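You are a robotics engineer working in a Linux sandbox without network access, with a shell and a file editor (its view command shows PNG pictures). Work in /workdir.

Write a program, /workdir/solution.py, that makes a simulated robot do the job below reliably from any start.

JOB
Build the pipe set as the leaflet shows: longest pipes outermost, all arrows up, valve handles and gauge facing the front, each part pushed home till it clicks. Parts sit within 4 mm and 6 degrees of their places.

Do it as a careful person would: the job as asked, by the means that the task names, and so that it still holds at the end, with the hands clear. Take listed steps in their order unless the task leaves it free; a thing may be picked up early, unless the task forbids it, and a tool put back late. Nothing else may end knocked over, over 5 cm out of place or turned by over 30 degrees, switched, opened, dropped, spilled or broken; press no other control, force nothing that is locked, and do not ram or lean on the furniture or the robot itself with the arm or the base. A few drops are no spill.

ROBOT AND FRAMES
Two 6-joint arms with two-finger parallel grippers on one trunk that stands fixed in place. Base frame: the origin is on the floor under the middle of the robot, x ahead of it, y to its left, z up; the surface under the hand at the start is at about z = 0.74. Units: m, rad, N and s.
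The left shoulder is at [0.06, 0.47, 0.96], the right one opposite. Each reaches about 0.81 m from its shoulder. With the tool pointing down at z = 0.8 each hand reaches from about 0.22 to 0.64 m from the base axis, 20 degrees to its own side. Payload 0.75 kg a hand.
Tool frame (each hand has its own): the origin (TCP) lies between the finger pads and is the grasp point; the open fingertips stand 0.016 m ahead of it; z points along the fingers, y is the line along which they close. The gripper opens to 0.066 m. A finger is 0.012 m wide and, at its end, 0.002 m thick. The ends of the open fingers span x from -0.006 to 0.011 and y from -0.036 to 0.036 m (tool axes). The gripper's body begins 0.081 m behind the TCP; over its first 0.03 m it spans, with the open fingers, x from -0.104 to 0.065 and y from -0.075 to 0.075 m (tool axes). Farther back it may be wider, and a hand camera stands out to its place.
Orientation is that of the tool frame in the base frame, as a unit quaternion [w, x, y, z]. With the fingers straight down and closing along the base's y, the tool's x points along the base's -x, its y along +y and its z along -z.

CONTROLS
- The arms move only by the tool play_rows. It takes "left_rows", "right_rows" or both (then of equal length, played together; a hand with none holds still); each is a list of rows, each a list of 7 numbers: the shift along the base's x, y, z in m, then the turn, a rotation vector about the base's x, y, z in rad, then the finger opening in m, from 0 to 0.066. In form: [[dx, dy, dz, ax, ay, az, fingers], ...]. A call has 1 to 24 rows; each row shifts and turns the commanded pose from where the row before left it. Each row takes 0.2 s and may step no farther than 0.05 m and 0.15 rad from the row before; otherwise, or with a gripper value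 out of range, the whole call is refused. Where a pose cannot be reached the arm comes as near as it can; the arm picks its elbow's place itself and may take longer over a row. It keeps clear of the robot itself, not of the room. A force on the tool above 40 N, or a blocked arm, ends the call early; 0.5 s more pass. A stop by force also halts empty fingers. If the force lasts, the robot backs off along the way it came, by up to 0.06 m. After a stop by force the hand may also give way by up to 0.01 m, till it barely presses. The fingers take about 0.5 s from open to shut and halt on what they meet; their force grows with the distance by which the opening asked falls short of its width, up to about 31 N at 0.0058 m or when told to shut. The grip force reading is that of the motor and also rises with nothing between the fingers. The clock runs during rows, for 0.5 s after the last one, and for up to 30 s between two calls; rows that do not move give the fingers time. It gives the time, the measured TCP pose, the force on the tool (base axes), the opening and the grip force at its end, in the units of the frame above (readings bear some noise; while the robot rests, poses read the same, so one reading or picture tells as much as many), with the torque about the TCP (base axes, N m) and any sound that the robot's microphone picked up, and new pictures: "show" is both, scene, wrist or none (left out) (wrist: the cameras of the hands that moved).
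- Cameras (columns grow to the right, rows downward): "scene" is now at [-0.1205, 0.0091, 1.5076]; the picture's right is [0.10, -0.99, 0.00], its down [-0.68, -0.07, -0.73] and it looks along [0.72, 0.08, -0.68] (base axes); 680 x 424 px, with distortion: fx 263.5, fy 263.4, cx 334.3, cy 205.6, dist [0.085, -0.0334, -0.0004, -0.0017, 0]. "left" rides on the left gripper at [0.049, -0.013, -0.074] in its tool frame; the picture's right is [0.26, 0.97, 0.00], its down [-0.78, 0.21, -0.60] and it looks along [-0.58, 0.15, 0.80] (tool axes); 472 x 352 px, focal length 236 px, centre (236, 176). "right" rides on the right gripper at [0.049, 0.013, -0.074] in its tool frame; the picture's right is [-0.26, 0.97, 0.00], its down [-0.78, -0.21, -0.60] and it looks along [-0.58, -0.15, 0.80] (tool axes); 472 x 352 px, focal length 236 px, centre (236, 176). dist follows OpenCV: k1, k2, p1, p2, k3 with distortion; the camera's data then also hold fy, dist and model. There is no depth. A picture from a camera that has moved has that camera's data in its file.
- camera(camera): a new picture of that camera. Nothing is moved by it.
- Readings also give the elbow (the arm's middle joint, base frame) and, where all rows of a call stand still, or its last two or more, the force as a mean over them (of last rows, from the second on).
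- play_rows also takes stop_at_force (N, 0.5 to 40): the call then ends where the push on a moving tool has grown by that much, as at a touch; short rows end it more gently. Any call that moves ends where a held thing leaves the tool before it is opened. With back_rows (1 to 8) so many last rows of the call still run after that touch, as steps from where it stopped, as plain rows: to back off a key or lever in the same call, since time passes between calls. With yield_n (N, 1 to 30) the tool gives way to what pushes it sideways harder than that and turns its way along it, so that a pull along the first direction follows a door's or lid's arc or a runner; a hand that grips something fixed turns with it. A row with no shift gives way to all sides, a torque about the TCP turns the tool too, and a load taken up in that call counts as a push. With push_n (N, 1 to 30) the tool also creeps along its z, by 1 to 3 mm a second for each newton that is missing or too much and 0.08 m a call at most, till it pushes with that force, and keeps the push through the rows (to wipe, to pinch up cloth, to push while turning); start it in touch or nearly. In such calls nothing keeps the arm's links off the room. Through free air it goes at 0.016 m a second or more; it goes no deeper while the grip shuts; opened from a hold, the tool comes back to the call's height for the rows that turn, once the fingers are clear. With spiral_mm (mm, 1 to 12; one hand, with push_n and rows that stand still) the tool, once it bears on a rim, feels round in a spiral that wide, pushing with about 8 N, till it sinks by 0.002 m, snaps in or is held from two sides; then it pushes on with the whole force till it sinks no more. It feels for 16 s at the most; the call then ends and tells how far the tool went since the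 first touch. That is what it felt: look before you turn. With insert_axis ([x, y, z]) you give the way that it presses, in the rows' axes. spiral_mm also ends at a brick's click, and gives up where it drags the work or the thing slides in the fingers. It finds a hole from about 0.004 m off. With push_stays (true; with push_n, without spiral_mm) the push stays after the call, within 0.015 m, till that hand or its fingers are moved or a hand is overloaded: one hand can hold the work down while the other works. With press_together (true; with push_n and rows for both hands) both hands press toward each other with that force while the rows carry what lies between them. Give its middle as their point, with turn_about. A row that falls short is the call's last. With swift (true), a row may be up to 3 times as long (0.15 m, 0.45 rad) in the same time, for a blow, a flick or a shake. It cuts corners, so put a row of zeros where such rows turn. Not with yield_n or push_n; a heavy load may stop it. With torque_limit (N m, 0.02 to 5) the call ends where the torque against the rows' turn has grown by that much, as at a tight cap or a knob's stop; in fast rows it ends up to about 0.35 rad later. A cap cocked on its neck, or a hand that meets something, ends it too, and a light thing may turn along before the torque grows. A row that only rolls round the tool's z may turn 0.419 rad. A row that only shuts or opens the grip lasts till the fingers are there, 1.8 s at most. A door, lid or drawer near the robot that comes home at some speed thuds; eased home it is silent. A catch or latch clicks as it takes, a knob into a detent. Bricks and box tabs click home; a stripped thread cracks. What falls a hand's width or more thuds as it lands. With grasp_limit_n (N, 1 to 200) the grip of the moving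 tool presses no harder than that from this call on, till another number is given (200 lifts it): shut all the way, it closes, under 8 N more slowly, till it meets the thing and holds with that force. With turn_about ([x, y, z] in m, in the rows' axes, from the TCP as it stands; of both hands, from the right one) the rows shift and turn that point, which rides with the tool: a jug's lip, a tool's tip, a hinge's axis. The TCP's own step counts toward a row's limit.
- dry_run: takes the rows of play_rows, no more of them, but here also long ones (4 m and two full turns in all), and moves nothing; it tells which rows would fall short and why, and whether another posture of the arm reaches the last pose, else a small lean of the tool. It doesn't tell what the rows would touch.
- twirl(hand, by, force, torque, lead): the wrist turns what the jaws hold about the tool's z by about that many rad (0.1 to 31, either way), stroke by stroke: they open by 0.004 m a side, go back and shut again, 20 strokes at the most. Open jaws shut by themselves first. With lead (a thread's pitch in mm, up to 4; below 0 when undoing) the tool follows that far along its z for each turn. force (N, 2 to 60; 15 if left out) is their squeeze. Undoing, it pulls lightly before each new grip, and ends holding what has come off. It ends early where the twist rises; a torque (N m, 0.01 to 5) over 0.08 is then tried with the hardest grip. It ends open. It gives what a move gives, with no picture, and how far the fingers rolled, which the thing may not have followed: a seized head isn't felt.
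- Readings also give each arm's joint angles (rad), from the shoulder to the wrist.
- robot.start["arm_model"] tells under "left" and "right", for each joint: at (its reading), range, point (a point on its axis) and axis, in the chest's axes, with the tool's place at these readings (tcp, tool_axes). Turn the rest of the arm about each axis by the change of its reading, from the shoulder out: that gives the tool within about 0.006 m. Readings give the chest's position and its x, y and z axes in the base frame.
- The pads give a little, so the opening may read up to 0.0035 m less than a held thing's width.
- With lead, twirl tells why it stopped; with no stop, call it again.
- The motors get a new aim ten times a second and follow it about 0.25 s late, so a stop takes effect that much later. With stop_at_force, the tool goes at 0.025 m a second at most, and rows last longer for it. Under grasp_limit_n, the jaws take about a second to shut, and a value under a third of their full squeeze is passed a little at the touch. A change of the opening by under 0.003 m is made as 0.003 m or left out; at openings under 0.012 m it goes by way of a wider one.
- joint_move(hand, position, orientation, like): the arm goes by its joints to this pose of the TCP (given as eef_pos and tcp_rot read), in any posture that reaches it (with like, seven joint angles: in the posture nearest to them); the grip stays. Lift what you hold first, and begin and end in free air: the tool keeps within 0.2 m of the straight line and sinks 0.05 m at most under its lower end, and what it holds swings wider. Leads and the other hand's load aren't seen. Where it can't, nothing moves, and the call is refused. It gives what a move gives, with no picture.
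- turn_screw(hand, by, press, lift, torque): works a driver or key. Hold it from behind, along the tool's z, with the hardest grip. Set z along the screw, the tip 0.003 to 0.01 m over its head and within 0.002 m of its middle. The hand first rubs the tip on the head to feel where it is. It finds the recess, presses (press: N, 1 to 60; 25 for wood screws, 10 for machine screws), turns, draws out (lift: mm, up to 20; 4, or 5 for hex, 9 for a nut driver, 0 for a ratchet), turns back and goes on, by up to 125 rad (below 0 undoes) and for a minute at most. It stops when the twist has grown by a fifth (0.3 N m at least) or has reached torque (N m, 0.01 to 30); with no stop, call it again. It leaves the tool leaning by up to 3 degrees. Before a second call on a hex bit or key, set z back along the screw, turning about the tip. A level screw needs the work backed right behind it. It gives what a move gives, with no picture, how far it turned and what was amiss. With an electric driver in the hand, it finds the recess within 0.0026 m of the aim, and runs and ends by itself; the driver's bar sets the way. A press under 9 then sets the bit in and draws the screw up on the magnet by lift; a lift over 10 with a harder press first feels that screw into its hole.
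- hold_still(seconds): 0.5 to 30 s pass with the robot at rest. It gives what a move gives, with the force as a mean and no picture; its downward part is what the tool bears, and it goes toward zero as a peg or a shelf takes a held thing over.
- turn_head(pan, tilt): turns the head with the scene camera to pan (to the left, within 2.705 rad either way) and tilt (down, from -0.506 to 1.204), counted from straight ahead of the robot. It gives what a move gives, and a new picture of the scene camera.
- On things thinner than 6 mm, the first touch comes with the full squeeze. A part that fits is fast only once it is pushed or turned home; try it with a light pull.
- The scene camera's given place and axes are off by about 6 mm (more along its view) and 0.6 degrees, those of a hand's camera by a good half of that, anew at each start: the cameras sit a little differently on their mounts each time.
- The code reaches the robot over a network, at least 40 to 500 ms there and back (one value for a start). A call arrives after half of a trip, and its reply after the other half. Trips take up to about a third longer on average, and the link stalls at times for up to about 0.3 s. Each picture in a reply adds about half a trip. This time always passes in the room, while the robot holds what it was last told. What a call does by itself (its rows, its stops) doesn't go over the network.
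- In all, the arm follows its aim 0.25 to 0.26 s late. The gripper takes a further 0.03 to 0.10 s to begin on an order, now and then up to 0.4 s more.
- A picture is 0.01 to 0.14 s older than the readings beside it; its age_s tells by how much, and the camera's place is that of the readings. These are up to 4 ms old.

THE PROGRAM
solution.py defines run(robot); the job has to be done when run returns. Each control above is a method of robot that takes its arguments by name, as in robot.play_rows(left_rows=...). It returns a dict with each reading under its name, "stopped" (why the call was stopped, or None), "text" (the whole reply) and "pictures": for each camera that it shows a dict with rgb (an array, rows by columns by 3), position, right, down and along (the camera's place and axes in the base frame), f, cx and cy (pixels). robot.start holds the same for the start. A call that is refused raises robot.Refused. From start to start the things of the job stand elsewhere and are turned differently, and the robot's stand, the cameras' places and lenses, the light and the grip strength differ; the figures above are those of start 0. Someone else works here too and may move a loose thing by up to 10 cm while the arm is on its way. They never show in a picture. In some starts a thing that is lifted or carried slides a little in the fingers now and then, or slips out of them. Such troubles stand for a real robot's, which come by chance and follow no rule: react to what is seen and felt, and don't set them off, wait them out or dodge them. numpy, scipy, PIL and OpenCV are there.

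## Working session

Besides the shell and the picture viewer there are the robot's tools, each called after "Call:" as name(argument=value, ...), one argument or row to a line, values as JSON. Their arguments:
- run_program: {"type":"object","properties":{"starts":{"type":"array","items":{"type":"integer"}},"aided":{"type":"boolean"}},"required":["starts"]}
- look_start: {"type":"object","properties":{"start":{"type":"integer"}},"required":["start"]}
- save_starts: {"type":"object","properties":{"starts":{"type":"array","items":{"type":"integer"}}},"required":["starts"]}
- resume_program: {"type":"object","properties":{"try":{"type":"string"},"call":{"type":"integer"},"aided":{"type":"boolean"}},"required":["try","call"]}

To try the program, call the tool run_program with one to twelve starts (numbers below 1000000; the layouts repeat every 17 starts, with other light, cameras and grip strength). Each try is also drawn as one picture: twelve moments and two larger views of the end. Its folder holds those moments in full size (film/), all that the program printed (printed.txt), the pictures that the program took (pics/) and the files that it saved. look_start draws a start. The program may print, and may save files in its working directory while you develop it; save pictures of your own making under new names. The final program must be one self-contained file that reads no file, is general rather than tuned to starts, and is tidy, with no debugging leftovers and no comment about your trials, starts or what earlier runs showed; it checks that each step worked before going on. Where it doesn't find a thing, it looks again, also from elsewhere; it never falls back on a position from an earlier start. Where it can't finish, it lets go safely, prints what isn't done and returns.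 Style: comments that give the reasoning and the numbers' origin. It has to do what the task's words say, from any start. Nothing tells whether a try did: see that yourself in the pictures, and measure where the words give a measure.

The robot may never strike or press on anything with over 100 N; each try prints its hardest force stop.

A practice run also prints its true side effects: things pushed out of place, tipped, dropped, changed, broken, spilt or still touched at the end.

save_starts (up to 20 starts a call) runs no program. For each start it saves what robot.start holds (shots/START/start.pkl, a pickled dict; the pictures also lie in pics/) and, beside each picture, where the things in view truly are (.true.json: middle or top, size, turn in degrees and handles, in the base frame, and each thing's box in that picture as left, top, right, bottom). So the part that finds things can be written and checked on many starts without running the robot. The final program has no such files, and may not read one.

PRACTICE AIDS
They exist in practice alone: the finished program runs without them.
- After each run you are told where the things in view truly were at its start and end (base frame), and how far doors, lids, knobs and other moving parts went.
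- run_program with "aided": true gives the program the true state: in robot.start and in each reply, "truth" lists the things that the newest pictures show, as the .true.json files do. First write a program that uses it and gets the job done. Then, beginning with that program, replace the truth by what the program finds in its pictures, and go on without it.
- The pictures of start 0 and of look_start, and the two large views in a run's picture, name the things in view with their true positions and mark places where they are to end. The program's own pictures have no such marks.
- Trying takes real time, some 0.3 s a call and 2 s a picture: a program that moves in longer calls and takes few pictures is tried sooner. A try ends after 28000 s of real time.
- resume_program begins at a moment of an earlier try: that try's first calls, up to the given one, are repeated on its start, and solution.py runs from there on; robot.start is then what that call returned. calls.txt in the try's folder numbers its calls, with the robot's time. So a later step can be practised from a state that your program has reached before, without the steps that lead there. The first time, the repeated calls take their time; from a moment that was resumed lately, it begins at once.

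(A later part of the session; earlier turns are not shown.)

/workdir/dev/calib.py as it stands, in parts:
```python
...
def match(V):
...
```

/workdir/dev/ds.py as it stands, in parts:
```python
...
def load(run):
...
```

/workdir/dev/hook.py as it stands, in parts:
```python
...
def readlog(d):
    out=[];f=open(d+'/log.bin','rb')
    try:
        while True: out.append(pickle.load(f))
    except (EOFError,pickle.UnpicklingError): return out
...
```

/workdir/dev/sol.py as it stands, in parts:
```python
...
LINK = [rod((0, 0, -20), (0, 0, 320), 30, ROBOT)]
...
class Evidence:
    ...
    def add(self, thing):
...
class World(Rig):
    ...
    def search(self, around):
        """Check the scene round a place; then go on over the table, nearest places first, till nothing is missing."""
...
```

```bash
cd /workdir && cat dev/t32.py; cat dev/hook.py; cat dev/build.py; ls runs | tail -30
```

```text
"""short rows: does the commanded pose go on from the nominal one?"""
from rp import *
import glob,re
np.set_printoptions(precision=2)
for d in sorted(glob.glob('/workdir/runs/01[6-9]*')):
    if not os.path.exists(d+'/log.bin'): continue
    L=hook.readlog(d)
    for k,x in enumerate(L):
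        m=re.search(r'(left|right) hand out of reach.*',x[3].get('text',''))
        if 'leant' in x[3].get('text',''): print(d[-11:],x[0],re.search('.*leant.*',x[3]['text'])[0])
        if not m or x[1]!='play_rows': continue
        s=m[1];P=lambda r:pose(r[s+'_eef_pos'],from_quaternion(r[s+'_tcp_rot']));T=P(L[k-1][3]);rows=np.array(x[2][s+'_rows']);Ts=[]
        for r in rows: T=moved(T,r[:6],T[:3,3]);Ts.append(T)
        n=int(re.search(r'row (\d+)',m[0])[1]);e=np.array([norm(twist_between(t,P(x[3]))*[1,1,1,.1,.1,.1]) for t in Ts])
        print(d[-11:],x[0],s,'rows',len(rows),m[0].split('can: ')[1][:110],'| nearest row',e.argmin()+1,'off',twist_between(Ts[e.argmin()],P(x[3]))/leave(1,1),'\n     q',joints_for(s,Ts[n-1]),'tcp',Ts[n-1][:3,3],'t',round(x[3]['time_s']-L[k-1][3]['time_s'],1))
"""Development only: recording, checkpoints and resuming."""
import pickle,time,io,sys,os,traceback,zlib
import numpy as np
class Rec:
    def __init__(s,robot,n0=0):
        s._r=robot;s.start=robot.start;s.Refused=robot.Refused;s.n=n0;s.t=0;s.truth={};s.f=open('log.bin','wb');s.put('start',{},robot.start)
    def put(s,n,k,r):
        for t in r.get('truth') or []: s.truth.setdefault(t['name'],[]).append((s.n,t))
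        s.t=r.get('time_s',s.t);pickle.dump((s.n,n,k,r),s.f);s.f.flush()
    def __getattr__(s,n):
        f=getattr(s._r,n)
        def g(**k):
            s.n+=1;r=f(**k);s.put(n,k,r);return r
        return g
def readlog(d):
    out=[];f=open(d+'/log.bin','rb')
    try:
        while True: out.append(pickle.load(f))
    except (EOFError,pickle.UnpicklingError): return out
def dump(w,G,name):
    idx=lambda p:None if p is None else 'table' if p is w.table else p.side if p in w.arms else w.things.index(p)
    S=dict(things=[(t.local,idx(t.parent),t.clues) for t in w.things],table=w.table.local,rng=G['RNG'].bit_generator.state,
        w={k:v for k,v in vars(w).items() if k not in('robot','arms','things','table','board','parts','cleared')},cleared=[(idx(a),idx(b)) for a,b in w.cleared],
        arms=[{k:(idx(v) if k=='held' else vars(v) if k=='palette' else v) for k,v in vars(a).items()} for a in w.arms])
    pickle.dump(S,open(name,'wb'))
def restore(w,G,name):
    S=pickle.load(open(name,'rb'))
    obj=lambda i:None if i is None else w.table if i=='table' else w.arms[i=='right'] if isinstance(i,str) else w.things[i]
    for t,(l,p,c) in zip(w.things,S['things']): t.local,t.parent,t.clues=l,obj(p),c
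    w.table.local=S['table'];G['RNG'].bit_generator.state=S['rng'];vars(w).update(S['w']);w.cleared=[(obj(a),obj(b)) for a,b in S.get('cleared',[])]
    for a,d in zip(w.arms,S['arms']):
        for k,v in d.items():
            if k=='palette': vars(a.palette).update(v)
            else: setattr(a,k,obj(v) if k=='held' else v)
def go_on(w):
    if not (getattr(w,'sorted',0) or getattr(w,'ready',0)): w.persist(w.begin);w.persist(w.place_board);w.sort_out()
    for p in w.parts:
        if p.parent is not p.base: w.persist(w.advance,p)
def wrap(G,resume):
    so=G['Fitter'].sort_out
    def sort_out(w): so(w);w.sorted=1
    G['Fitter'].sort_out=sort_out
    run0=G['run'];F=G['Fitter'];np.set_printoptions(precision=1,suppress=True,linewidth=200)
    def run(robot):
        n0=int(resume[1]) if resume else 0
        if resume: robot.start=dict(robot.start,pictures=readlog('/workdir/runs/'+resume[0])[0][3]['pictures'] if 0 else pickle.load(open(f'/workdir/runs/{resume[0]}/first.pkl','rb')))
        pickle.dump(robot.start['pictures'],open('first.pkl','wb'))
        R=Rec(robot,n0);t0=time.time()
        out=open('log.txt','w');np.set_printoptions(legacy='1.25')
        G['LOG']=lambda *a:print(f'{R.n:4d} {R.t:4.0f}s',*[round(x,2) if isinstance(x,float) else x for x in a],flush=True,file=out)
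        G['CHECK']=lambda w:dump(w,G,f'ck{R.n}.pkl')
        if resume: F.build=lambda w:(restore(w,G,f'/workdir/runs/{resume[0]}/ck{n0}.pkl'),go_on(w))
        try: run0(R)
        finally: print('END calls',R.n,'sim',round(R.t),'cpu',round(time.process_time()),'real',round(time.time()-t0),'MB',__import__('resource').getrusage(0).ru_maxrss//1000)
    return run
"""build.py: dev/sol.py (with #D lines). 'try': that as solution.py. 'final': solution.py without #D lines."""
import glob,sys
parts=sorted(glob.glob('/workdir/dev/s/p*.py'))
src='\n\n'.join(open(p).read().rstrip('\n')+'\n' for p in parts)
open('/workdir/dev/sol.py','w').write(src)
if 'final' in sys.argv: open('/workdir/solution.py','w').write('\n'.join(l for l in src.split('\n') if not l.endswith('#D')))
if 'try' in sys.argv:
    resume=[a for a in sys.argv[2:]]
    open('/workdir/solution.py','w').write("import os;os.environ['OMP_NUM_THREADS']=os.environ['OPENBLAS_NUM_THREADS']='1'\n"+src+f"\nimport sys;sys.path.insert(0,'/workdir/dev')\nimport hook\nrun=hook.wrap(globals(),{resume!r})\n")
print(len(src.split('\n')),'lines')
014_start7
014_start8
014_start9
015_start10
015_start11
015_start12
015_start13
015_start14
015_start15
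015_start16
016_start0
017_start0
018_start0
018_start1
018_start13
018_start14
018_start3
018_start4
018_start5
018_start8
019_start19
019_start20
019_start23
019_start24
019_start25
019_start26
019_start27
019_start28
019_start29
019_start32
```

```bash
cd /workdir/dev && cat > t34.py <<'E'
import hook,glob,os,re,collections
C=collections.defaultdict(list)
for d in sorted(glob.glob('/workdir/runs/01[6-9]*')):
    if not os.path.exists(d+'/log.bin'): continue
    for x in hook.readlog(d):
        r=x[3]
        if r.get('stopped') or 'short' in r.get('text',''):
            C[re.sub(r'[-\d.]+','#',str(r.get('stopped')))[:70]].append((d[-11:],x[0],r['text']))
for k,v in C.items():
    print('==',k,len(v));print(v[0][0],v[0][1]);print('\n'.join(l[:400] for l in v[0][2].split('\n') if not re.match(r'(left|right|chest|head|time)_?',l)or 'hand' in l))
E
python3 t34.py
```

```text
== stopped in row # (right hand): the force on the tool passed its limit  2
/018_start3 200
stops so far: 1, the hardest at 40 N
stopped in row 1 (right hand): the force on the tool passed its limit at 40 N (the readings are from after the stop); the commanded pose is now the measured one
== None 5
019_start20 724
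left hand out of reach, approached as far as the arm can: row 1 (row 1: the arm would meet the other arm; short by 0.007 m and 0.017 rad)
```

```bash
cd /workdir/runs && grep -h TROUBLE 01[6-9]*/log.txt | sed 's/.*TROUBLE//' | sort | uniq -c | sort -rn; grep -h heard 01[6-9]*/log.txt | sed 's/.*heard//' | sed 's/[0-9.]\+/#/g' | sort | uniq -c; cat 019_start19/printed.txt; ls 019_start19 | grep -v '^ck'
```

```text
     17  there is no clear way for the left arm
      9  the check valve caught on the rim
      8  the collet cover on the long plastic pipe caught on the rim
      5  a row fell short
      3  there is no clear way for the right arm
      3  the test link did not click
      3  the fingers missed it
      3  the blue service valve caught on the rim
      2  the red service valve is not where it was
      2  the red service valve did not click
      2  the collet cover on the red taped copper pipe is not where it was
      2  the check valve is not where it was
      1  the test link is not where it was
      1  the red taped copper pipe is not where it was
      1  the red service valve caught on the rim
      1  the long plastic pipe caught on the rim
      1  the left arm cannot reach along that line
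      1  the gauge is not where it was
      1  the gauge did not click
      1  the gauge caught on the rim
      1  the fingers missed the blue service valve
      1  the collet cover on the red taped copper pipe caught on the rim
      1  the collet cover on the blue taped copper pipe is not where it was
      1  the collet cover on the blue taped copper pipe caught on the rim
      1  the check valve did not click
      1  stopped in row 22 (right hand): the force on the tool passed its limit at 40 N (the readings are from after the stop); the commanded pose is now the measured one
      1  stopped in row 1 (right hand): the force on the tool passed its limit at 40 N (the readings are from after the stop); the commanded pose is now the measured one
    192  snap
Looking again: there is no clear way for the left arm.
Looking again: the test link did not click.
Looking again: the test link did not click.
16 of 16 parts have clicked home.
END calls 694 sim 1796 cpu 210 real 2241 MB 214
calls.txt
film
film.png
first.pkl
log.bin
log.txt
pics
printed.txt
solution.py
```

```bash
cd /workdir/runs && grep -n TROUBLE 019*/log.txt | cut -c1-140; cat ../dev/lg.sh
```

```text
019_start19/log.txt:7:  26   88s TROUBLE there is no clear way for the left arm
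019_start19/log.txt:554: 608 1570s TROUBLE the test link did not click
019_start19/log.txt:581: 636 1641s TROUBLE the test link did not click
019_start20/log.txt:84: 110  296s TROUBLE there is no clear way for the left arm
019_start20/log.txt:142: 171  473s TROUBLE the long plastic pipe caught on the rim
019_start20/log.txt:440: 513 1362s TROUBLE the check valve caught on the rim
019_start20/log.txt:578: 644 1695s TROUBLE there is no clear way for the left arm
019_start20/log.txt:646: 724 1895s TROUBLE a row fell short
019_start20/log.txt:653: 750 1974s TROUBLE the test link is not where it was
019_start20/log.txt:666: 783 2092s TROUBLE a row fell short
019_start23/log.txt:129: 158  431s TROUBLE the collet cover on the red taped copper pipe is not where it was
019_start23/log.txt:130: 164  449s TROUBLE a row fell short
019_start23/log.txt:202: 237  619s TROUBLE the collet cover on the blue taped copper pipe caught on the rim
019_start23/log.txt:300: 334  842s TROUBLE the collet cover on the long plastic pipe caught on the rim
019_start23/log.txt:327: 358  898s TROUBLE the collet cover on the long plastic pipe caught on the rim
019_start23/log.txt:367: 406 1008s TROUBLE the collet cover on the long plastic pipe caught on the rim
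019_start23/log.txt:394: 430 1063s TROUBLE the collet cover on the long plastic pipe caught on the rim
019_start23/log.txt:434: 479 1179s TROUBLE the collet cover on the long plastic pipe caught on the rim
019_start23/log.txt:463: 506 1246s TROUBLE the collet cover on the long plastic pipe caught on the rim
019_start23/log.txt:500: 552 1348s TROUBLE the collet cover on the long plastic pipe caught on the rim
019_start23/log.txt:526: 575 1402s TROUBLE the collet cover on the long plastic pipe caught on the rim
019_start24/log.txt:194: 252  750s TROUBLE the collet cover on the red taped copper pipe caught on the rim
019_start24/log.txt:454: 510 1388s TROUBLE the check valve did not click
019_start24/log.txt:511: 566 1528s TROUBLE the gauge did not click
019_start24/log.txt:541: 592 1598s TROUBLE the gauge caught on the rim
019_start24/log.txt:548: 612 1650s TROUBLE the gauge is not where it was
019_start25/log.txt:102: 136  359s TROUBLE there is no clear way for the left arm
019_start25/log.txt:151: 191  510s TROUBLE there is no clear way for the left arm
019_start25/log.txt:332: 373  928s TROUBLE there is no clear way for the right arm
019_start25/log.txt:399: 440 1104s TROUBLE the check valve caught on the rim
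019_start25/log.txt:429: 468 1173s TROUBLE the check valve caught on the rim
019_start25/log.txt:459: 508 1275s TROUBLE the check valve caught on the rim
019_start25/log.txt:548: 594 1478s TROUBLE there is no clear way for the left arm
019_start26/log.txt:112: 140  412s TROUBLE there is no clear way for the left arm
019_start26/log.txt:144: 173  513s TROUBLE the collet cover on the red taped copper pipe is not where it was
019_start26/log.txt:323: 383 1062s TROUBLE a row fell short
019_start26/log.txt:324: 389 1084s TROUBLE stopped in row 22 (right hand): the force on the tool passed its limit at 40 N (the readings are 
019_start26/log.txt:360: 428 1200s TROUBLE the blue service valve caught on the rim
019_start26/log.txt:387: 454 1276s TROUBLE the blue service valve caught on the rim
019_start26/log.txt:401: 482 1355s TROUBLE the fingers missed the blue service valve
019_start26/log.txt:437: 521 1460s TROUBLE the blue service valve caught on the rim
019_start26/log.txt:506: 590 1644s TROUBLE the check valve caught on the rim
019_start26/log.txt:533: 614 1718s TROUBLE the check valve caught on the rim
019_start26/log.txt:572: 662 1857s TROUBLE the check valve caught on the rim
019_start26/log.txt:599: 687 1931s TROUBLE the check valve caught on the rim
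019_start26/log.txt:606: 711 2010s TROUBLE the check valve is not where it was
019_start26/log.txt:808: 929 2596s TROUBLE a row fell short
019_start27/log.txt:153: 169  471s TROUBLE there is no clear way for the left arm
019_start27/log.txt:259: 279  766s TROUBLE the red service valve is not where it was
019_start27/log.txt:519: 552 1467s TROUBLE the test link did not click
019_start29/log.txt:295: 317  757s TROUBLE the red service valve did not click
019_start29/log.txt:322: 345  832s TROUBLE the red service valve caught on the rim
019_start29/log.txt:329: 369  891s TROUBLE the red service valve is not where it was
019_start29/log.txt:365: 407  982s TROUBLE the red service valve did not click
019_start29/log.txt:470: 513 1237s TROUBLE the check valve caught on the rim
019_start29/log.txt:502: 547 1329s TROUBLE there is no clear way for the right arm
019_start29/log.txt:503: 547 1329s TROUBLE there is no clear way for the right arm
019_start32/log.txt:180: 197  510s TROUBLE there is no clear way for the left arm
019_start32/log.txt:186: 210  557s TROUBLE there is no clear way for the left arm
019_start32/log.txt:187: 210  557s TROUBLE there is no clear way for the left arm
019_start32/log.txt:188: 210  557s TROUBLE there is no clear way for the left arm
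019_start32/log.txt:191: 220  593s TROUBLE there is no clear way for the left arm
019_start32/log.txt:203: 242  659s TROUBLE there is no clear way for the left arm
019_start32/log.txt:204: 242  659s TROUBLE there is no clear way for the left arm
019_start32/log.txt:205: 242  659s TROUBLE there is no clear way for the left arm
#!/bin/bash
# lg.sh run from to [regex]
awk -v a=$2 -v b=$3 '$1>=a && $1<=b' /workdir/runs/$1/log.txt | grep -E "${4:-.}" | sed 's/np.float64//g;s/array//g;s/  */ /g;s/COLLET COVER ON THE/COVER/;s/collet cover on the/cover/' | cut -c1-${W:-170}
```

```bash
cd /workdir && W=190 dev/lg.sh 019_start19 590 694 | head -90
```

```text
 593 1535s refit [ 1. -0.2 -0.3] [2.4 0.2 0.1] [ 41. -13. 40. 7. -14. 43. 36.] [118. 214.]
 593 1535s TEST LINK seat left 0.63 pitch 0 at [24. -0.1 38. ] q [-1.1 0.6 1.1 0.8 1.1 0.3]
 596 1549s watch 0.67
 598 1554s refit [-0.5 0.2 1. ] [-0.7 -1.4 -0.3] [ 50. -12. 48. 20. -4. 45. 46.] [123. 218.]
 598 1554s measure (([ 0.7, -0. , -1.3, -0.6, 1.4, 0.1]), 0.56) (([-0.3, -0.1, 0.6, 0.2, -0.1, -0. ]), 0.52) (([-1.4, -1.3, 0.5, 0.3, 0.5, -0.1]), 0.74)
 598 1554s support board [414. 544.] 0.76
 598 1554s refit [ 0. 0. -0.] [-0.1 -0. 0. ] [93. 68. 91. 46. 92. 88. 69.] [220. 374.]
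 598 1554s support test link [220. 374.] 0.59
 598 1554s miss [-1.3 -0.8 40.8 1.6 -0.6 0.4]
 600 1559s measure (([-0.1, 0. , 0.2, -0.2, -0.2, -0.1]), 0.6) (([-0. , -0.1, 0.1, 0.2, 0. , 0. ]), 0.55) (([-0.3, 0.1, 0.8, -0. , 0.1, 0.1]), 0.78)
 600 1559s support board [403. 512.] 0.79
 600 1559s miss [ 0.8 0.4 28.4 -0. -0.3 -0.1]
 601 1561s down 18 [ 0.7 0.9 19. 0.2 -0.1 -0. ] [-0.1 0.7 4. ]
 602 1563s down 5 [ 0.7 0.6 4.5 0.1 -0.1 0. ] [ 1.8 -2. 4.5]
 603 1564s down 0 [ 0.7 0.7 -0.6 0.2 -0. 0. ] [ 2. -3.4 4.5]
 604 1565s push 13 [ 1.4 -0.9 -1.8 -0.5 -0.7 0. ] [ 5.5 -9. 11.3]
 605 1567s push 17 [ 1.7 -0.4 -2.2 -0.5 -0.6 0.1] [-3.4 9.2 17.1]
 606 1568s push 21 [ 1.6 -0.5 -2.3 -0.6 -0.8 0.2] [ 1.6 0.1 17.8]
 607 1569s push 25 [ 1.9 -0.6 -2.7 -0.9 -1.3 0.2] [ 6.5 -11.1 25.5]
 608 1570s push 29 [ 2.4 -0.4 -3.2 -0.9 -1.5 0.3] [-0.6 4.8 32.9]
 608 1570s TROUBLE the test link did not click
 618 1602s search 0 3 []
 618 1602s found []
 618 1602s TEST LINK seat left 0.75 pitch 0 at [24.2 0.2 37.6] q [-1.1 0.6 1.1 0.7 1.1 0.3]
 620 1612s watch 0.77
 622 1618s refit [-0.6 0.6 -0.2] [0.2 0.2 0.9] [56. -8. 49. 53. -2. 50. 49.] [126. 213.]
 622 1618s measure (([ 0.7, 0. , -1.2, -1.2, 1.2, 0.2]), 0.57) (([-0.1, -0.2, 0.4, 0.1, -0.1, -0. ]), 0.5) (([-0. , 0.7, 0.8, 0.3, 0.5, -0.1]), 0.75)
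 622 1618s support board [593. 834.] 0.71
 622 1618s refit [ 0. 0. -0.] [-0.1 0. -0. ] [109. 50. 100. 81. 99. 103. 91.] [260. 445.]
 622 1618s support test link [260. 445.] 0.58
 622 1618s miss [ 0. -1.2 42.4 1.5 1.4 0.8]
 624 1623s measure (([-0. , 0. , 0. , -0.1, -0.1, -0.1]), 0.59) (([-0.1, -0.1, 0.4, 0.1, -0.1, -0. ]), 0.51) (([-0.1, -0. , 0.3, 0. , 0.1, -0. ]), 0.77)
 624 1623s support board [606. 847.] 0.71
 624 1623s miss [-0.5 1. 30.8 0.3 -0.1 -0. ]
 626 1626s measure (([ 0.1, -0. , -0.2, 0.1, 0.1, -0. ]), 0.54) (([-0. , -0.1, 0.1, 0.1, -0. , -0. ]), 0.48) (([ 0.1, 0.1, -0.1, 0. , 0. , 0.1]), 0.78)
 626 1626s support board [613. 847.] 0.72
 626 1626s miss [-0.4 -0.1 31.7 -0.1 0. -0.1]
 627 1628s down 18 [-0.1 -0.1 18.5 -0.1 -0.1 0.1] [ 1.5 -1.8 4.2]
 628 1630s down 5 [-0.2 -0.3 5.1 -0.1 -0.1 0.2] [ 0.9 -1.9 3.7]
 629 1632s down 0 [-0.1 -0.3 -0.6 -0.1 -0. 0.1] [ 2.3 -3.9 4.1]
 630 1633s push 13 [ 0.6 -0.9 -1.5 0. -0.2 -0.2] [ 8.3 -11.1 12.8]
 631 1634s push 17 [ 1.2 -0.4 -2.3 -0.3 -0.5 0.2] [-4.8 9.6 16.8]
 632 1636s push 21 [ 1.3 -1. -2.4 -0.6 -0.8 0.3] [ 1.3 0.8 16.9]
 633 1637s push 25 [ 1.6 -0.7 -2.5 -0.7 -1. 0.3] [ 4.5 -6. 23.3]
 634 1638s push 29 [ 1.6 -0.9 -2.8 -0.8 -1. 0.3] [ 3. -1.3 25.3]
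 635 1640s push 33 [ 1.7 -1.3 -3.1 -0.9 -1.3 0.5] [ 1.3 2.1 28.7]
 636 1641s push 37 [ 2.1 -1.8 -3.7 -1.2 -1.7 0.7] [-0.1 5.7 31.8]
 636 1641s TROUBLE the test link did not click
 645 1666s search 0 3 []
 645 1666s found []
 645 1666s TEST LINK set_down left 0.73 pitch 2 at [24. 0.9 36.8] q [-0.7 0.6 1.9 -1. 1. -2.4]
 649 1680s refit [-0.6 0.5 -1.1] [-1.8 -0.6 0.7] [ 54. -40. -5. 37. 14. 53. -5.] [125. 215.]
 651 1684s set down [ 0.3 1.7 -0.4 0.5 0. -0. ] [-6.1 9.2 12.3]
 659 1706s support test link [335. 510.] 0.66
 659 1706s inspect 2 [-0.4 -1.4 0.3] [-0. -0. 0.8]
 659 1706s TEST LINK pick left 1.28 pitch 0 at [-23. 0. 38.] q [-0.7 0.7 1.7 -1. 1. -2.4]
 663 1726s refit [-0. 0.1 0.1] [-0.1 -0. 0. ] [118. 113. 113. 111. 111.] [234. 342.]
 663 1726s support test link [234. 342.] 0.68
 668 1735s at [-0.3 1.1 0.3 0.3 0.1 0. ] [ 7.2 -5.5 -4. ]
 669 1736s width 27.2 29.6 30.9
 671 1739s refit [-1. 0.2 -1.1] [ 0.9 -1.1 0.2] [104. 49. 23. 16. 97. 102. 71.] [217. 336.]
 671 1739s TEST LINK seat left 1.2 pitch -1 at [-23.9 0.1 37.3] q [-1. 0.5 1.3 0.8 1. 0.3]
 673 1753s watch 0.83
 675 1758s refit [-0.1 -0.2 0.2] [-0.1 0.7 0.2] [79. 37. 73. 50. 43. 76. 64.] [190. 329.]
 675 1758s measure (([ 0. , 0. , -0.2, 0. , -0.3, -0. ]), 0.57) (([-0.1, 0.1, 0.5, 0.6, -0.1, 0. ]), 0.68) (([-0. , 0.1, -0. , 0.1, 0.4, -0.2]), 0.72)
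 675 1758s support board [387. 597.] 0.65
 675 1758s refit [-0. 0. 0.] [-0. -0. -0.] [137. 115. 133. 118. 128. 129. 105.] [337. 584.]
 675 1758s support test link [337. 584.] 0.58
 675 1758s miss [-2.4 0.7 42.6 -0.1 0.2 1.6]
 677 1762s measure (([ 0. , -0. , -0. , 0. , 0. , 0.1]), 0.55) (([-0.1, -0. , 0.5, 0. , 0.1, 0. ]), 0.68) (([ 0.1, -0. , -0.1, 0. , 0. , 0. ]), 0.75)
 677 1762s support board [381. 579.] 0.66
 677 1762s miss [-1.1 0.8 30.1 0.1 0.3 0.5]
 679 1766s measure (([-0., 0., 0., 0., -0., -0.]), 0.55) (([-0.1, -0.1, 0.4, 0. , 0. , 0. ]), 0.69) (([-0.4, -0. , -0. , 0. , 0. , 0. ]), 0.75)
 679 1766s support board [377. 577.] 0.65
 679 1766s miss [-0.8 2.4 29.9 -0.1 -0.2 0.4]
 681 1769s measure (([ 0. , -0. , 0. , 0. , 0.1, 0. ]), 0.55) (([ 0. , -0.1, 0.2, 0.1, 0. , -0. ]), 0.67) (([ 0.3, -0.1, 0. , -0. , 0. , 0. ]), 0.76)
 681 1769s support board [380. 578.] 0.66
 681 1769s miss [-1.6 0.6 30.1 -0.3 0.4 0.3]
 683 1773s measure (([ 0. , -0. , -0. , 0.2, -0. , 0.1]), 0.56) (([ 0.1, -0.1, 0.1, 0. , 0. , 0. ]), 0.68) (([-0.3, 0.4, -0.1, 0. , 0. , 0.1]), 0.74)
 683 1773s support board [382. 581.] 0.66
 683 1773s miss [-1.1 -0.4 29.9 -0.3 0.1 -0.1]
 684 1775s down 18 [-0.5 -0.5 20.2 0.2 0. 0.1] [ 1.9 -2. 4.1]
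 685 1777s down 5 [-0.3 -0.2 6.2 0.2 -0. 0.2] [ 1.8 -3. 3. ]
 686 1779s down 0 [ 0.7 0.4 2.9 0.4 -0.3 0.4] [ 1.3 -3.7 5.5]
 687 1780s push 13 [ 0.4 -0.6 -0.4 0.1 -0. -0.2] [ 4.8 -8.4 18.5]
 688 1781s heard snap
 688 1781s push 17 [ 0.1 -0.5 -1.6 -0.1 0.2 -0.3] [-2.5 4.3 17.6]
 692 1787s measure (([-0. , 0.2, -1.1, -0.7, 0. , 0.6]), 0.66) (([ 0. , 0.1, 0.2, -0.1, -0. , 0. ]), 0.67) (([ 0.4, -0.1, 0.2, 0. , -0.1, -0.2]), 0.82)
 692 1787s support board [ 821. 1228.] 0.67
 692 1787s check [-0.1 -0.1 -1.1 -0.7 0. 0.6]
```

```bash
cd /workdir/runs && for d in 01[6-9]*; do awk -v d=$d '/TEST LINK seat/{f=1;print d, $0} f&&/(push|heard|TROUBLE)/{print "     ",$0} /check \[/{f=0}' $d/log.txt | sed 's/np.float64//g;s/array//g;s/  */ /g' | cut -c1-130 | awk '/TEST LINK/{if(l)print l; print; l=""} /push/{l=$0} /heard|TROUBLE/{print} END{if(l)print l}'; done
```

```text
awk: fatal: cannot open file `016_start0/log.txt' for reading: No such file or directory
awk: fatal: cannot open file `017_start0/log.txt' for reading: No such file or directory
awk: fatal: cannot open file `018_start8/log.txt' for reading: No such file or directory
```

```bash
cd /workdir/runs && python3 - <<'E'
import glob,re
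for f in sorted(glob.glob('01[6-9]*/log.txt')):
    cur=None
    for l in open(f):
        l=re.sub(r'\s+',' ',l)
        if 'TEST LINK' in l and ' seat ' in l: cur=l;last=''
        elif cur and ' push ' in l:
            last=l
            if heard: print(f[:11],cur[22:90],'| OK',last[10:]);cur=None
        elif cur and 'TROUBLE' in l: print(f[:11],cur[22:90],'| FAIL',last[10:],l[18:]);cur=None
        elif cur and ' check ' in l: print(f[:11],cur[22:90],'| OK early');cur=None
        heard='heard' in l
E
```

```text
018_start0/ eat left 0.23 pitch 46 at [-27.2 -0.7 41.3] q [-0.5 0.7 0.9 -0.7 1.2 | OK  push 17 [-0.1 -0.2 -0.4 0.3 0.3 -0.2] [-1.6 0.6 23.6] 
019_start19 eat left 0.63 pitch 0 at [24. -0.1 38. ] q [-1.1 0.6 1.1 0.8 1.1 0.3 | FAIL  push 29 [ 2.4 -0.4 -3.2 -0.9 -1.5 0.3] [-0.6 4.8 32.9]   the test link did not click 
019_start19 eat left 0.75 pitch 0 at [24.2 0.2 37.6] q [-1.1 0.6 1.1 0.7 1.1 0.3 | FAIL  push 37 [ 2.1 -1.8 -3.7 -1.2 -1.7 0.7] [-0.1 5.7 31.8]   the test link did not click 
019_start19 eat left 1.2 pitch -1 at [-23.9 0.1 37.3] q [-1. 0.5 1.3 0.8 1. 0.3] | OK  push 17 [ 0.1 -0.5 -1.6 -0.1 0.2 -0.3] [-2.5 4.3 17.6] 
019_start20 eat left 1.18 pitch -1 at [22.3 0.1 38.2] q [-1. 0.8 0.7 0.7 1.2 -2. | FAIL  push 25 [ 1.5 -0.1 -2.7 -0.8 -0.6 -0. ] [-0.2 3.1 21.9]   a row fell short 
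019_start20 eat left 0.65 pitch 167 at [17.2 -6.7 36.1] q [-1. 0.8 1.5 2.4 1.2 2 | OK  push 29 [ 2.2 -1.8 -2.7 -0.8 -2.5 -0.5] [ 7. -12.9 26.2] 
019_start24 eat left 0.36 pitch 29 at [-22.4 -0. 37.7] q [-0.7 0.6 1.1 -0.1 0.8  | OK  push 21 [-0.8 0.9 -1.1 0.4 0.3 0.2] [-2.9 3.6 23.3] 
019_start25 eat left 0.51 pitch 15 at [-22.6 0.1 38. ] q [-1. 0.5 1.4 0.8 0.8 0. | OK  push 17 [ 0.2 -0.3 -1.1 0. -0.1 -0.3] [-0.2 0.6 18.4] 
019_start26 eat left 1.88 pitch 45 at [-23.5 0.2 37.6] q [-1.1 0.7 0.8 0.7 1.2 - | OK  push 17 [ 0.4 -1.2 -0.7 -0.6 0.2 -0.2] [-4.9 12. 19.4] 
019_start27 eat left 0.53 pitch 14 at [21.8 -6.4 41.5] q [-1.1 0.6 1.2 1.1 0.8 - | FAIL  push 29 [ 0.8 -0.2 -1.5 -0.6 -0.6 0. ] [-5.2 13.1 30.3]   the test link did not click 
019_start27 eat left 0.63 pitch 13 at [21.1 -7.3 42.3] q [-1.1 0.6 1.1 1. 0.9 0. | OK  push 29 [ 0.3 -0.5 -2.6 -1. -0.9 0.4] [ 2.6 -0.5 26.3] 
019_start28 eat left 0.42 pitch 31 at [-23. 0.7 38.1] q [-0.7 0.4 1.3 -0.2 0.7 1 | OK  push 29 [-0.6 0.8 -1.9 0.6 0.7 -0.3] [-0.2 -0.9 26.8] 
019_start29 eat left 0.41 pitch 30 at [-22.7 0.2 37. ] q [-0.7 0.5 1.3 -0.2 0.7  | OK  push 21 [-0.6 0.6 -1.8 0.4 0.3 -0. ] [-6.3 5.7 21.7] 
```

```bash
cd /workdir && W=150 dev/lg.sh 019_start24 490 625 'CHECK|GAUGE|miss|down|push|wigg|TROUBLE|heard|check|watch|search|found' | head -80; echo; W=150 dev/lg.sh 019_start29 296 440 'VALVE|miss|down|push|wigg|TROUBLE|heard|check|watch|search|found' | head -80
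```

```text
 490 1338s CHECK VALVE seat left 0.46 pitch 79 at [-0.6 1.2 18.2] q [-0.9 0.7 1.7 1.8 1.1 -2.3]
 494 1358s watch 0.74
 496 1364s support check valve [186. 467.] 0.4
 496 1364s way round check valve [21.2 10.1] 
 496 1364s miss [-2.7 5.4 37.5 1.7 0.7 0.2]
 498 1368s miss [ 0.3 -1.3 30.7 -0.5 0.2 0.1]
 500 1372s miss [-1.2 -0.6 29.9 -0.4 0.5 -0.1]
 502 1375s miss [ 0.7 -0.2 30.6 0.7 -0.4 0. ]
 503 1378s down 18 [ 0.4 0. 19.4 0.1 -0.1 -0.1] [-0.6 -0.2 2.1]
 504 1380s down 5 [ 0.1 0.4 5.3 -0.1 0.1 -0. ] [-4.3 7.1 3.1]
 505 1381s down 0 [-0. 0.4 1.3 0.3 -0.2 -0.1] [ 1.6 -2.1 3.1]
 506 1383s push 13 [-0.2 0.4 0.6 0.1 -0.2 0.5] [ 0.4 1.9 15.2]
 507 1384s push 17 [-0.2 0.1 0.8 -0.3 -0.4 0.3] [ 6.3 -6.5 13.5]
 508 1385s push 21 [-0.5 0.5 -0.7 -0.3 -0.5 0.4] [ 4.8 -1.6 25.3]
 509 1387s push 25 [-1.3 -0.3 -4.9 -0.7 0. 0.4] [ 7.1 -0.8 26.3]
 510 1388s push 29 [-1.2 -0.8 -7.3 -1.3 -0.2 0.4] [12.9 -8.5 21.5]
 510 1388s TROUBLE the check valve did not click
 518 1412s search 0 3 []
 518 1412s found []
 518 1412s CHECK VALVE seat left 0.49 pitch 76 at [-1.4 0.1 18.2] q [-0.3 0.7 1.7 -1.7 1.1 2.3]
 521 1424s watch 0.84
 523 1430s support check valve [212. 483.] 0.44
 523 1430s way round check valve [17.8 8.3] 
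 523 1430s miss [-5.4 2. 48. 0.8 -0.7 -0.4]
 525 1434s miss [-0.5 -0.7 33.6 -0.1 0.4 0.2]
 526 1437s down 18 [ 0.2 -0. 24.8 0.4 -0.5 -0.2] [-10.4 4.2 6.9]
 527 1442s wiggled [-0.3 -0.6 21.1 0.1 -0.1 -0.3] [10.5 -6.3 -5.8]
 528 1444s down 18 [-0.4 -0.1 18.8 0. 0.1 0. ] [-1.1 0.7 2.3]
 529 1446s down 5 [ 0.2 0.6 8.1 0.2 -0.1 0.2] [-5.8 3.8 4.8]
 530 1447s down 0 [-0.1 0.2 1.2 0.1 -0.1 0.1] [-7.7 1.5 3.2]
 531 1449s push 13 [-0.1 0.7 0.5 0.2 -0.1 -0.1] [-4.6 1.4 17.2]
 532 1450s push 17 [-0.4 0.4 0.5 0.3 0.4 0. ] [ 8.4 -3.6 13.9]
 533 1452s heard snap
 533 1452s push 21 [-0.2 0.3 -2.3 -0.1 0.3 0.2] [ 3.2 -3.4 25.3]
 537 1458s check [-0.3 0.1 -0.8 0.8 0.2 -0. ]
 544 1480s GAUGE pick right 2.52 pitch 46 at [ 0. 0. 18.] q [ 0.3 0.6 2. -1.5 0.7 2.4]
 553 1500s GAUGE seat right 0.35 pitch 46 at [ 0.2 1.6 17.2] q [ 0.9 0.8 1.1 -0.9 1.1 1.6]
 554 1506s watch 0.81
 556 1511s miss [ 1.3 -1.4 40. -2.8 -0.5 2.6]
 558 1515s miss [ 1.3 -0.4 29.6 -0.1 -0.1 -0.7]
 560 1519s miss [ 0.1 0.3 28.6 0.2 -0.2 0.7]
 561 1521s down 18 [-0. -1.1 16.4 -0.1 -0.5 0.3] [ -8. -10.6 -0.5]
 562 1523s down 5 [-0.5 -0.4 5.3 0.3 -0.1 0.2] [3.4 4.1 3.9]
 563 1524s down 0 [-0.8 -0.2 2.3 0.2 0.1 0.1] [-8.2 -8. 2.8]
 564 1526s push 13 [-0.7 0.2 -1.6 -0.4 0.3 -0.4] [-7.2 -6.2 15.1]
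 565 1527s push 17 [-0.5 -0.3 -1.6 -0.5 0.4 -0.4] [ 7. 6.3 14.5]
 566 1528s push 21 [-0.1 -2. -8.1 -1.1 1. -0.3] [ 9.1 7.2 16.9]
 566 1528s TROUBLE the gauge did not click
 574 1549s search 0 3 []
 574 1549s found []
 574 1549s GAUGE seat right 0.52 pitch 47 at [ 0.7 1.2 17.2] q [ 0.9 0.8 1.1 -0.9 1.2 1.7]
 576 1558s watch 0.68
 578 1564s miss [ 0.1 -4.1 47.7 -6.8 3. 2.2]
 580 1568s miss [-2.2 -2.1 30.1 -0.7 1.6 -1. ]
 582 1572s miss [ 1.4 1.1 28.9 0.4 -0.9 1.2]
 584 1575s miss [-1.5 -0.7 33.8 -0.1 -0.5 1.2]
 586 1579s miss [ 0. 0.6 28.6 0.3 0.2 0.4]
 587 1581s down 18 [ 0.3 0.6 26. 0.7 -0.1 0. ] [-2.9 -4.8 5.2]
 588 1587s wiggled [-2.5 -1.1 22.2 -0.1 0. -0.3] [-12.9 -13.6 0.1]
 589 1588s down 18 [-1.9 -1.4 20. -0.1 -0.1 -0.2] [ 9.3 12.2 -2.2]
 590 1590s down 5 [-2.1 0.6 16.4 1.3 -0.2 0.1] [ 2.9 7.4 10.5]
 591 1596s wiggled [-1.9 -0.2 15.1 0.2 -0.1 -0.4] [-12.4 -15.5 1.3]
 592 1598s down 5 [-1.5 0.8 14.7 1.1 -0.5 -0.2] [2.7 6. 8.5]
 592 1598s TROUBLE the gauge caught on the rim
 600 1621s search 0 3 []
 600 1621s found []
 600 1621s GAUGE set_down right 1.05 pitch 0 at [ 2.2 3. 10.6] q [ 0.7 0.7 1.6 0. 0.9 -0. ]
 605 1635s set down [-0.3 -0.8 4.2 0.1 0.3 -0.2] [1.3 0.4 2.2]
 612 1650s TROUBLE the gauge is not where it was
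 619 1670s search 0 3 [('gauge', ([ 64., 334.]))]
 619 1670s found [('gauge', ([ 424.5, -110.3, 754.9]))]
 623 1683s GAUGE pick right 3.61 pitch -2 at [-1.8 -6.8 18. ] q [ 0.9 0.7 1.5 -0.3 1. 0.1]

 298 711s RED SERVICE VALVE seat left 0.88 pitch 105 at [ 0.3 0.2 18.8] q [-1. 1. 1.5 2.2 1.4 -2.6]
 302 732s watch 1.0
 304 738s miss [ 0.9 -2.5 40.2 1. 0.2 0.5]
 306 741s miss [ 0.6 -1.3 30.2 -0.2 -0.2 -0. ]
 308 744s miss [ 0.5 0.1 31.5 0. 0.2 -0.1]
 309 746s down 18 [-0.3 -0.3 20. 0.2 -0.1 0.1] [-5.7 7.1 6.5]
 310 748s down 5 [ 0.1 0.1 6.7 0.2 -0. 0.3] [-5.6 6.7 4.8]
 311 750s down 0 [ 0. -0.2 1.6 -0. 0.2 0.1] [-6.3 8.8 6.8]
 312 751s push 13 [-0.2 0.3 1.2 0.4 -0.1 0.2] [-3.7 5.3 19.5]
 313 752s push 17 [-0.2 0.3 1. -0.1 -0.5 0.3] [ 2.6 -5.2 12.8]
 314 753s push 21 [-0.7 0.2 -2.2 -0.4 -0.1 0.3] [ 1.2 1. 27.1]
 315 755s push 25 [-0.7 0.6 -3.4 -0.8 -0.2 0.2] [ 7.7 -9.4 19.2]
 316 756s push 29 [-1. 0.4 -4.4 -1. -0.2 0.2] [ 9.1 -10.2 23.1]
 317 757s push 33 [ -2.1 -0.4 -12.1 -2.1 0.3 0.2] [ 11. -11.9 24.1]
 317 757s TROUBLE the red service valve did not click
 327 784s search 0 3 []
 327 784s found []
 327 784s RED SERVICE VALVE seat left 1.19 pitch 105 at [ 0.4 0. 18.8] q [-1. 1. 1.5 2.2 1.4 -2.6]
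 331 799s watch 0.9
 333 804s miss [-2.1 -1.4 54.2 2.5 0.1 1.2]
 335 808s miss [-1.7 -1.1 27.8 0. 0.2 0.3]
 337 811s miss [ 0.9 -1.1 30.4 1.5 0.7 -0.1]
 339 815s miss [-0.4 -0.7 31.7 0.3 0.4 0. ]
 340 817s down 18 [ 0.8 0.3 25.1 0.6 -0.1 0.1] [-5.6 9. 7.5]
 341 822s wiggled [ 0.7 0.6 20.2 0. 0.1 -0.4] [ 6.7 -11. -8.2]
 342 823s down 18 [ 0.5 0.8 20.1 0.4 -0.2 -0.3] [-2.6 6.4 5.3]
 343 825s down 5 [ 1.1 1.5 19.2 1.9 -0.9 0.3] [-7.2 10.3 12.7]
 344 830s wiggled [ 0.9 1. 19.4 0.3 -0.1 -0.7] [ 8.6 -10.7 -6.6]
 345 832s down 5 [ 0.7 1.4 18.5 1.6 -1. -0. ] [-2.8 6.4 10.6]
 345 832s TROUBLE the red service valve caught on the rim
 355 858s search 0 3 []
 355 858s found []
 355 858s RED SERVICE VALVE set_down left 1.15 pitch 0 at [0.4 1.7 4.6] q [-0.8 0.6 1.6 0. 0.9 -0. ]
 361 874s set down [ 1.6 1.5 2.4 0.2 -0.1 0.1] [0.4 0.2 2.3]
 369 891s TROUBLE the red service valve is not where it was
 376 910s search 0 3 [('red service valve', ([ 31., 406.]))]
 376 910s found [('red service valve', ([385.3, 124. , 757.7]))]
 381 928s RED SERVICE VALVE pick left 4.28 pitch 0 at [-1.8 -6.8 18. ] q [-1. 0.7 1.6 0.4 0.9 -0.4]
 390 945s RED SERVICE VALVE seat left 2.84 pitch 89 at [-1.4 -6.8 17.9] q [-0.9 0.8 1.8 2.4 1.1 -2.8]
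 392 954s watch 0.97
 394 959s miss [-0.8 -0.2 41.6 -0.7 0.6 0.6]
 396 963s miss [-0.1 -0.7 31.1 -0.5 0.1 -0.3]
 397 965s down 18 [ 0.3 0.8 25. 0.6 -0.4 0.1] [-8.1 9.1 8.9]
 398 970s wiggled [-0.1 0.7 20.9 0.3 0.1 -0.2] [ 8.1 -9.6 -8.7]
 399 971s down 18 [-0. 0.9 18.4 0.1 -0. -0.1] [-3.8 5.9 4.1]
 400 973s down 5 [ 0. 0.8 8.7 0.3 -0. 0. ] [-2.2 5.9 6.1]
 401 974s down 0 [-0.1 0.6 2. 0.1 0.1 0. ] [-2.8 5.2 6.7]
 402 976s push 13 [-0. 1.2 1. 0.6 -0.2 0.3] [-1.4 3.5 18.8]
 403 977s push 17 [-0.2 0.9 1.1 0.3 -0.3 0.3] [ 6.2 -6.3 12.6]
 404 978s push 21 [-0.3 0.7 0.9 0.2 -0.3 0.3] [ 6.5 -5.7 17.1]
 405 979s push 25 [-0.4 0.6 0.6 0.1 -0.3 0.3] [ 8.1 -7.5 21.2]
 406 980s push 29 [-1.3 -2.2 -6.8 -1.1 0.3 0.3] [ 8.4 -7.8 23.5]
 407 982s push 33 [ -1.6 -2.9 -11.2 -1.7 0.5 0.2] [ 3.9 -4.9 25.3]
 407 982s TROUBLE the red service valve did not click
 416 1002s search 0 3 []
 416 1002s found []
 416 1002s RED SERVICE VALVE seat left 2.04 pitch 91 at [-1.3 -6.2 18.3] q [-0.9 0.8 1.8 2.4 1.1 -2.8]
 419 1014s watch 1.0
 421 1020s miss [-0. 5. 56.5 2.6 0.8 -3.2]
 423 1024s miss [-0.8 -0.7 31.2 -2.1 -0.1 0.2]
 425 1027s miss [ 0.3 -0.6 30.4 0.4 0.1 0.1]
 426 1029s down 18 [-0.1 -0.7 17.3 0. -0.1 0.1] [-5. 6.5 4.9]
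 427 1030s down 5 [-0. -0.8 4.8 0.1 -0.1 -0.1] [-5. 6.1 4.9]
 428 1032s down 0 [-0. -0.3 1.5 0.3 -0.3 -0.1] [-5.5 5.6 6. ]
 429 1033s push 13 [-0.2 0.1 0.9 0.3 -0.3 0.3] [-4.5 5.1 18.4]
 430 1034s push 17 [-0.3 -0.1 1.1 -0.3 -0.3 0.1] [ 3.3 -5.3 12.1]
 431 1035s heard snap
 431 1035s push 21 [-0.5 -0. -0.3 -0.2 -0.2 0.1] [-1.5 2.6 27.7]
 435 1040s check [ 0.8 -0.1 0.6 -0.5 -0.2 -0.4]
```

```bash
cd /workdir/runs && python3 - <<'E'
import glob,re,numpy as np
for f in sorted(glob.glob('01[6-9]*/log.txt')):
    cur=None;out=[];sq=[];heard=False
    for l in open(f):
        l=re.sub(r'\s+',' ',l)
        if ' width ' in l: sq.append(float(l.split()[-1]))
        m=re.search(r'\ds ([A-Z ]+) seat (\w)\w+ \S+ pitch (\S+) at \[(.*?)\]',l)
        if m: cur=''.join(w[0] for w in m[1].split()[:2])+m[2]+'%d'%round(float(m[4].split()[2]));last=''
        elif cur and ' push ' in l:
            last=l.split(' push ')[1].split()[0]
            if heard: out.append(cur+':'+last);cur=None
        elif cur and 'TROUBLE' in l:
            if last: out.append(cur+':FAIL'+last)
            cur=None
        elif cur and ' check ' in l: out.append(cur+':0');cur=None
        heard='heard' in l
    if sq: print(f[:11],np.round(np.percentile(sq,[10,50,90]),1),' '.join(out))
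E
cat 019_start29/log.bin | head -c 0; python3 - <<'E'
import sys;sys.path.insert(0,'/workdir/dev')
import hook
L=hook.readlog('/workdir/runs/019_start29')
for x in L[311:319]: print(x[0],x[3]['left_gripper_width'],x[3]['left_gripper_force'],x[3]['left_ft_force'],x[3].get('left_mean force'))
E
```

```text
018_start0/ [30.5 31.  31.3] RTl59:12 BTl48:12 LCl70:12 LPl72:17 CCl13:21 CCl14:21 CCl12:17 CCr13:12 RSr58:17 BSr57:21 CVl65:0 Gr70:17 RTl49:17 BTl60:12 BPl46:21 TLl41:17
018_start1/ [32.6 32.7 33.1] RTl60:12 BTl64:17 LCl49:12 LPl49:12 CCr15:21
018_start13 [32.6 32.7 32.7] 
018_start14 [32.5 32.9 33.1] RTl48:12 BTl48:12 LCl72:12 LPr60:12 CCr15:21 CCr13:12 CCl13:12 CCr13:25 RSr58:29
018_start3/ [28.5 28.9 29.3] RTl50:12 BTl49:12 LCl73:12 LPl74:17 CCl14:12 CCl13:12 CCl13:12 CCr14:21
018_start4/ [27.8 33.  33.4] RTl60:12 BTl61:12 LCr63:12 LPl64:12
018_start5/ [32.6 33.1 33.4] RTl50:12 BTl71:17 LCl71:17 LPr60:12 CCr14:17 CCr13:25 CCl13:12 CCr14:12 RSr65:25 BSr58:25
019_start19 [30.8 31.  31.5] RTl61:13 BTl60:13 LCl62:13 LPr60:13 CCl13:13 CCr14:21 CCl13:13 CCr12:13 RSr57:25 BSr59:25 CVr64:0 Gr84:13 RTl60:17 BTl57:13 BPl35:21 TLl38:FAIL29 TLl38:FAIL37 TLl37:17
019_start20 [28.7 29.  29.3] RTl59:17 BTl59:13 LCl72:13 LPl73:13 CCl13:13 CCl14:13 CCl14:13 CCr14:13 RSl18:25 BSl18:21 CVl16:0 CVl18:0 Gr71:13 RTl58:13 BTl46:13 BPl44:21 TLl38:FAIL25 TLl36:29
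019_start23 [32.6 33.1 33.4] RTl60:13 BTl60:13 LCl71:13 LPl83:13 CCr15:13 CCr13:13 CCl13:13
019_start24 [30.9 31.1 31.6] RTl60:13 BTl40:17 LCl57:13 LPr65:13 CCl15:13 CCl14:21 CCl14:13 CCr14:25 RSl59:25 BSr56:13 CVl18:0 CVl18:0 Gr17:FAIL21 Gr18:25 RTl60:13 BTl71:17 BPr44:17 TLl38:21
019_start25 [28.8 29.  29.3] RTl60:13 BTl60:17 LCl61:17 LPl74:13 CCr14:17 CCl13:13 CCl13:21 CCr14:13 RSr58:21 BSr59:21 CVr20:0 CVr18:0 CVr21:0 CVr20:0 Gr84:13 RTl59:13 BTl59:17 BPl44:17 TLl38:17
019_start26 [31.6 32.  32.3] RTl60:17 BTl60:13 LCl60:13 LPl62:13 CCr13:13 CCl14:13 CCl14:13 CCr13:17 RSl58:21 BSl18:25 CVr71:0 CVr69:0 CVr66:0 CVr66:0 CVr70:0 Gl44:21 RTl57:17 BTl60:13 BPl42:17 TLl38:17
019_start27 [32.7 33.  33.3] RTl60:13 BTl59:13 LCl59:13 LPl85:13 CCr12:13 CCl14:21 CCl14:13 CCr13:17 RSl57:21 BSr57:25 CVr18:0 Gr68:13 RTl58:13 BTl58:13 BPl46:17 TLl42:FAIL29 TLl42:29
019_start28 [32.6 33.  33.3] RTl60:13 BTl60:13 LCl61:13 LPl72:17 CCl14:13 CCl15:17 CCl15:13 CCr12:21 RSr56:21 BSl59:21 CVr66:0 Gl18:25 RTl60:13 BTl61:13 BPl43:17 TLl38:29
019_start29 [32.7 33.  33.4] RTl60:13 BTl60:17 LCl59:13 LPl73:13 CCl14:13 CCl13:13 CCl14:13 CCr13:13 RSl19:FAIL33 RSl18:FAIL33 RSl18:21 BSr58:21 CVl18:0 CVl18:0 Gr74:17 RTl58:13 BTl46:13 BPl38:17 TLl37:21
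019_start32 [31.6 31.8 32. ] RTl59:13 BTl59:13 LCl59:13 LPl74:17 CCr14:13
311 0.027 32.5 [-6.3, 8.8, 6.8] None
312 0.027 32.4 [-3.4, 4.6, 20.3] [-3.66, 5.29, 19.48]
313 0.027 32.1 [1.8, -5.8, 11.8] [2.63, -5.23, 12.84]
314 0.027 32.1 [-0.1, 1.9, 28.9] [1.19, 0.98, 27.14]
315 0.027 30.8 [8.9, -10.7, 18.4] [7.68, -9.4, 19.22]
316 0.0267 31.2 [10.0, -10.9, 23.2] [9.14, -10.23, 23.11]
317 0.0265 29.9 [11.5, -10.7, 23.2] [10.99, -11.87, 24.1]
318 0.0265 30.1 [6.5, -9.2, -9.2] None
```

```bash
cd /workdir/dev && cat ed.py; cp -r s s_019c; python3 - <<'E'
import glob,json,numpy as np
ys=[];xs=[]
for f in glob.glob('/workdir/shots/*/pics/*scene*.true.json')+glob.glob('/workdir/shots/*/*scene*.true.json'):
    d=json.load(open(f))
    d=d if isinstance(d,list) else d.get('things',d)
    for t in d:
        m=t.get('middle') or t.get('top')
        if m: ys.append((abs(m[1]),t['name'],m,f[15:18]))
ys.sort(reverse=True)
seen=set()
for y in ys:
    if y[1] not in seen: seen.add(y[1]);print(y)
E
```

```text
def sub(p,a,b,n=1):
    p='/workdir/dev/'+p;s=open(p).read(); assert s.count(a)>=1,(p,a); assert n!=1 or s.count(a)==1,(p,a,s.count(a)); open(p,'w').write(s.replace(a,b))
def cut(p,a,b,new):
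    """Replace from the start of a up to the start of b (None: the end)."""
    p='/workdir/dev/'+p;s=open(p).read();i=s.index(a);j=s.index(b,i+1) if b else len(s);open(p,'w').write(s[:i]+new+s[j:])
```

```bash
cd /workdir && find shots -name '*.true.json' | head -3; f=$(find shots -name '*scene*.true.json' | head -1); head -c 600 $f; echo; python3 - <<'E'
import glob,json,numpy as np
ys=[]
for f in glob.glob('/workdir/shots/**/*scene*.true.json',recursive=True):
    d=json.load(open(f))
    if isinstance(d,dict): d=[v for v in d.values() if isinstance(v,list)][0]
    for t in d:
        m=t.get('middle') or t.get('top')
        if m: ys.append((abs(m[1]),t['name'],m,f[15:18]))
ys.sort(reverse=True)
seen=set()
for y in ys:
    if y[1] not in seen: seen.add(y[1]);print(y)
E
```

```text
shots/3/pics/000_scene.true.json
shots/3/pics/000_right.true.json
shots/3/pics/000_left.true.json
{"time_s": 0.0, "things": [{"name": "riser board", "centre": [0.495, 0.02, 0.777], "size": [0.41, 0.1, 0.075], "yaw": -90.0, "tilt": 0, "foot_top_z": [0.74, 0.815], "box": [244, 154, 363, 192]}, {"name": "red taped copper pipe", "centre": [0.404, 0.411, 0.792], "size": [0.015, 0.015, 0.094], "yaw": -61.0, "tilt": 0, "foot_top_z": [0.745, 0.839], "box": [167, 186, 184, 204]}, {"name": "blue taped copper pipe", "centre": [0.452, 0.323, 0.786], "size": [0.015, 0.015, 0.082], "yaw": -61.0, "tilt": 0, "foot_top_z": [0.745, 0.827], "box": [203, 174, 216, 190]}, {"name": "long copper pipe", "centre":
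```

```bash
cd /workdir && python3 - <<'E'
import glob,json,numpy as np
ys=[]
for f in glob.glob('/workdir/shots/**/*scene*.true.json',recursive=True):
    for t in json.load(open(f))['things']:
        if 'centre' in t: ys.append((abs(t['centre'][1]),t['name'],t['centre'],f[15:18]))
ys.sort(reverse=True)
seen=set()
for y in ys:
    if y[1] not in seen: seen.add(y[1]);print(y)
E
```

```text
(0.58, 'grey blanking plug', [0.459, 0.58, 0.749], '16/')
(0.516, 'blue service valve', [0.374, -0.516, 0.762], '14/')
(0.497, 'push-on gauge', [0.44, -0.497, 0.803], '6/p')
(0.491, 'long copper pipe', [0.48, 0.491, 0.804], '9/p')
(0.485, 'blue taped plastic pipe', [0.489, 0.485, 0.792], '0/p')
(0.456, 'blue collet cover', [0.348, 0.456, 0.747], '0/p')
(0.443, 'long plastic pipe', [0.497, 0.443, 0.804], '9/p')
(0.438, 'red taped copper pipe', [0.473, 0.438, 0.792], '0/p')
(0.418, 'check valve', [0.329, -0.418, 0.793], '14/')
(0.398, 'red taped plastic pipe', [0.484, 0.398, 0.786], '3/p')
(0.354, 'red service valve', [0.307, -0.354, 0.79], '14/')
(0.351, 'red collet cover', [0.3, 0.351, 0.747], '12/')
(0.343, 'blue taped copper pipe', [0.441, 0.343, 0.786], '0/p')
(0.071, 'riser board', [0.618, -0.071, 0.777], '13/')
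```

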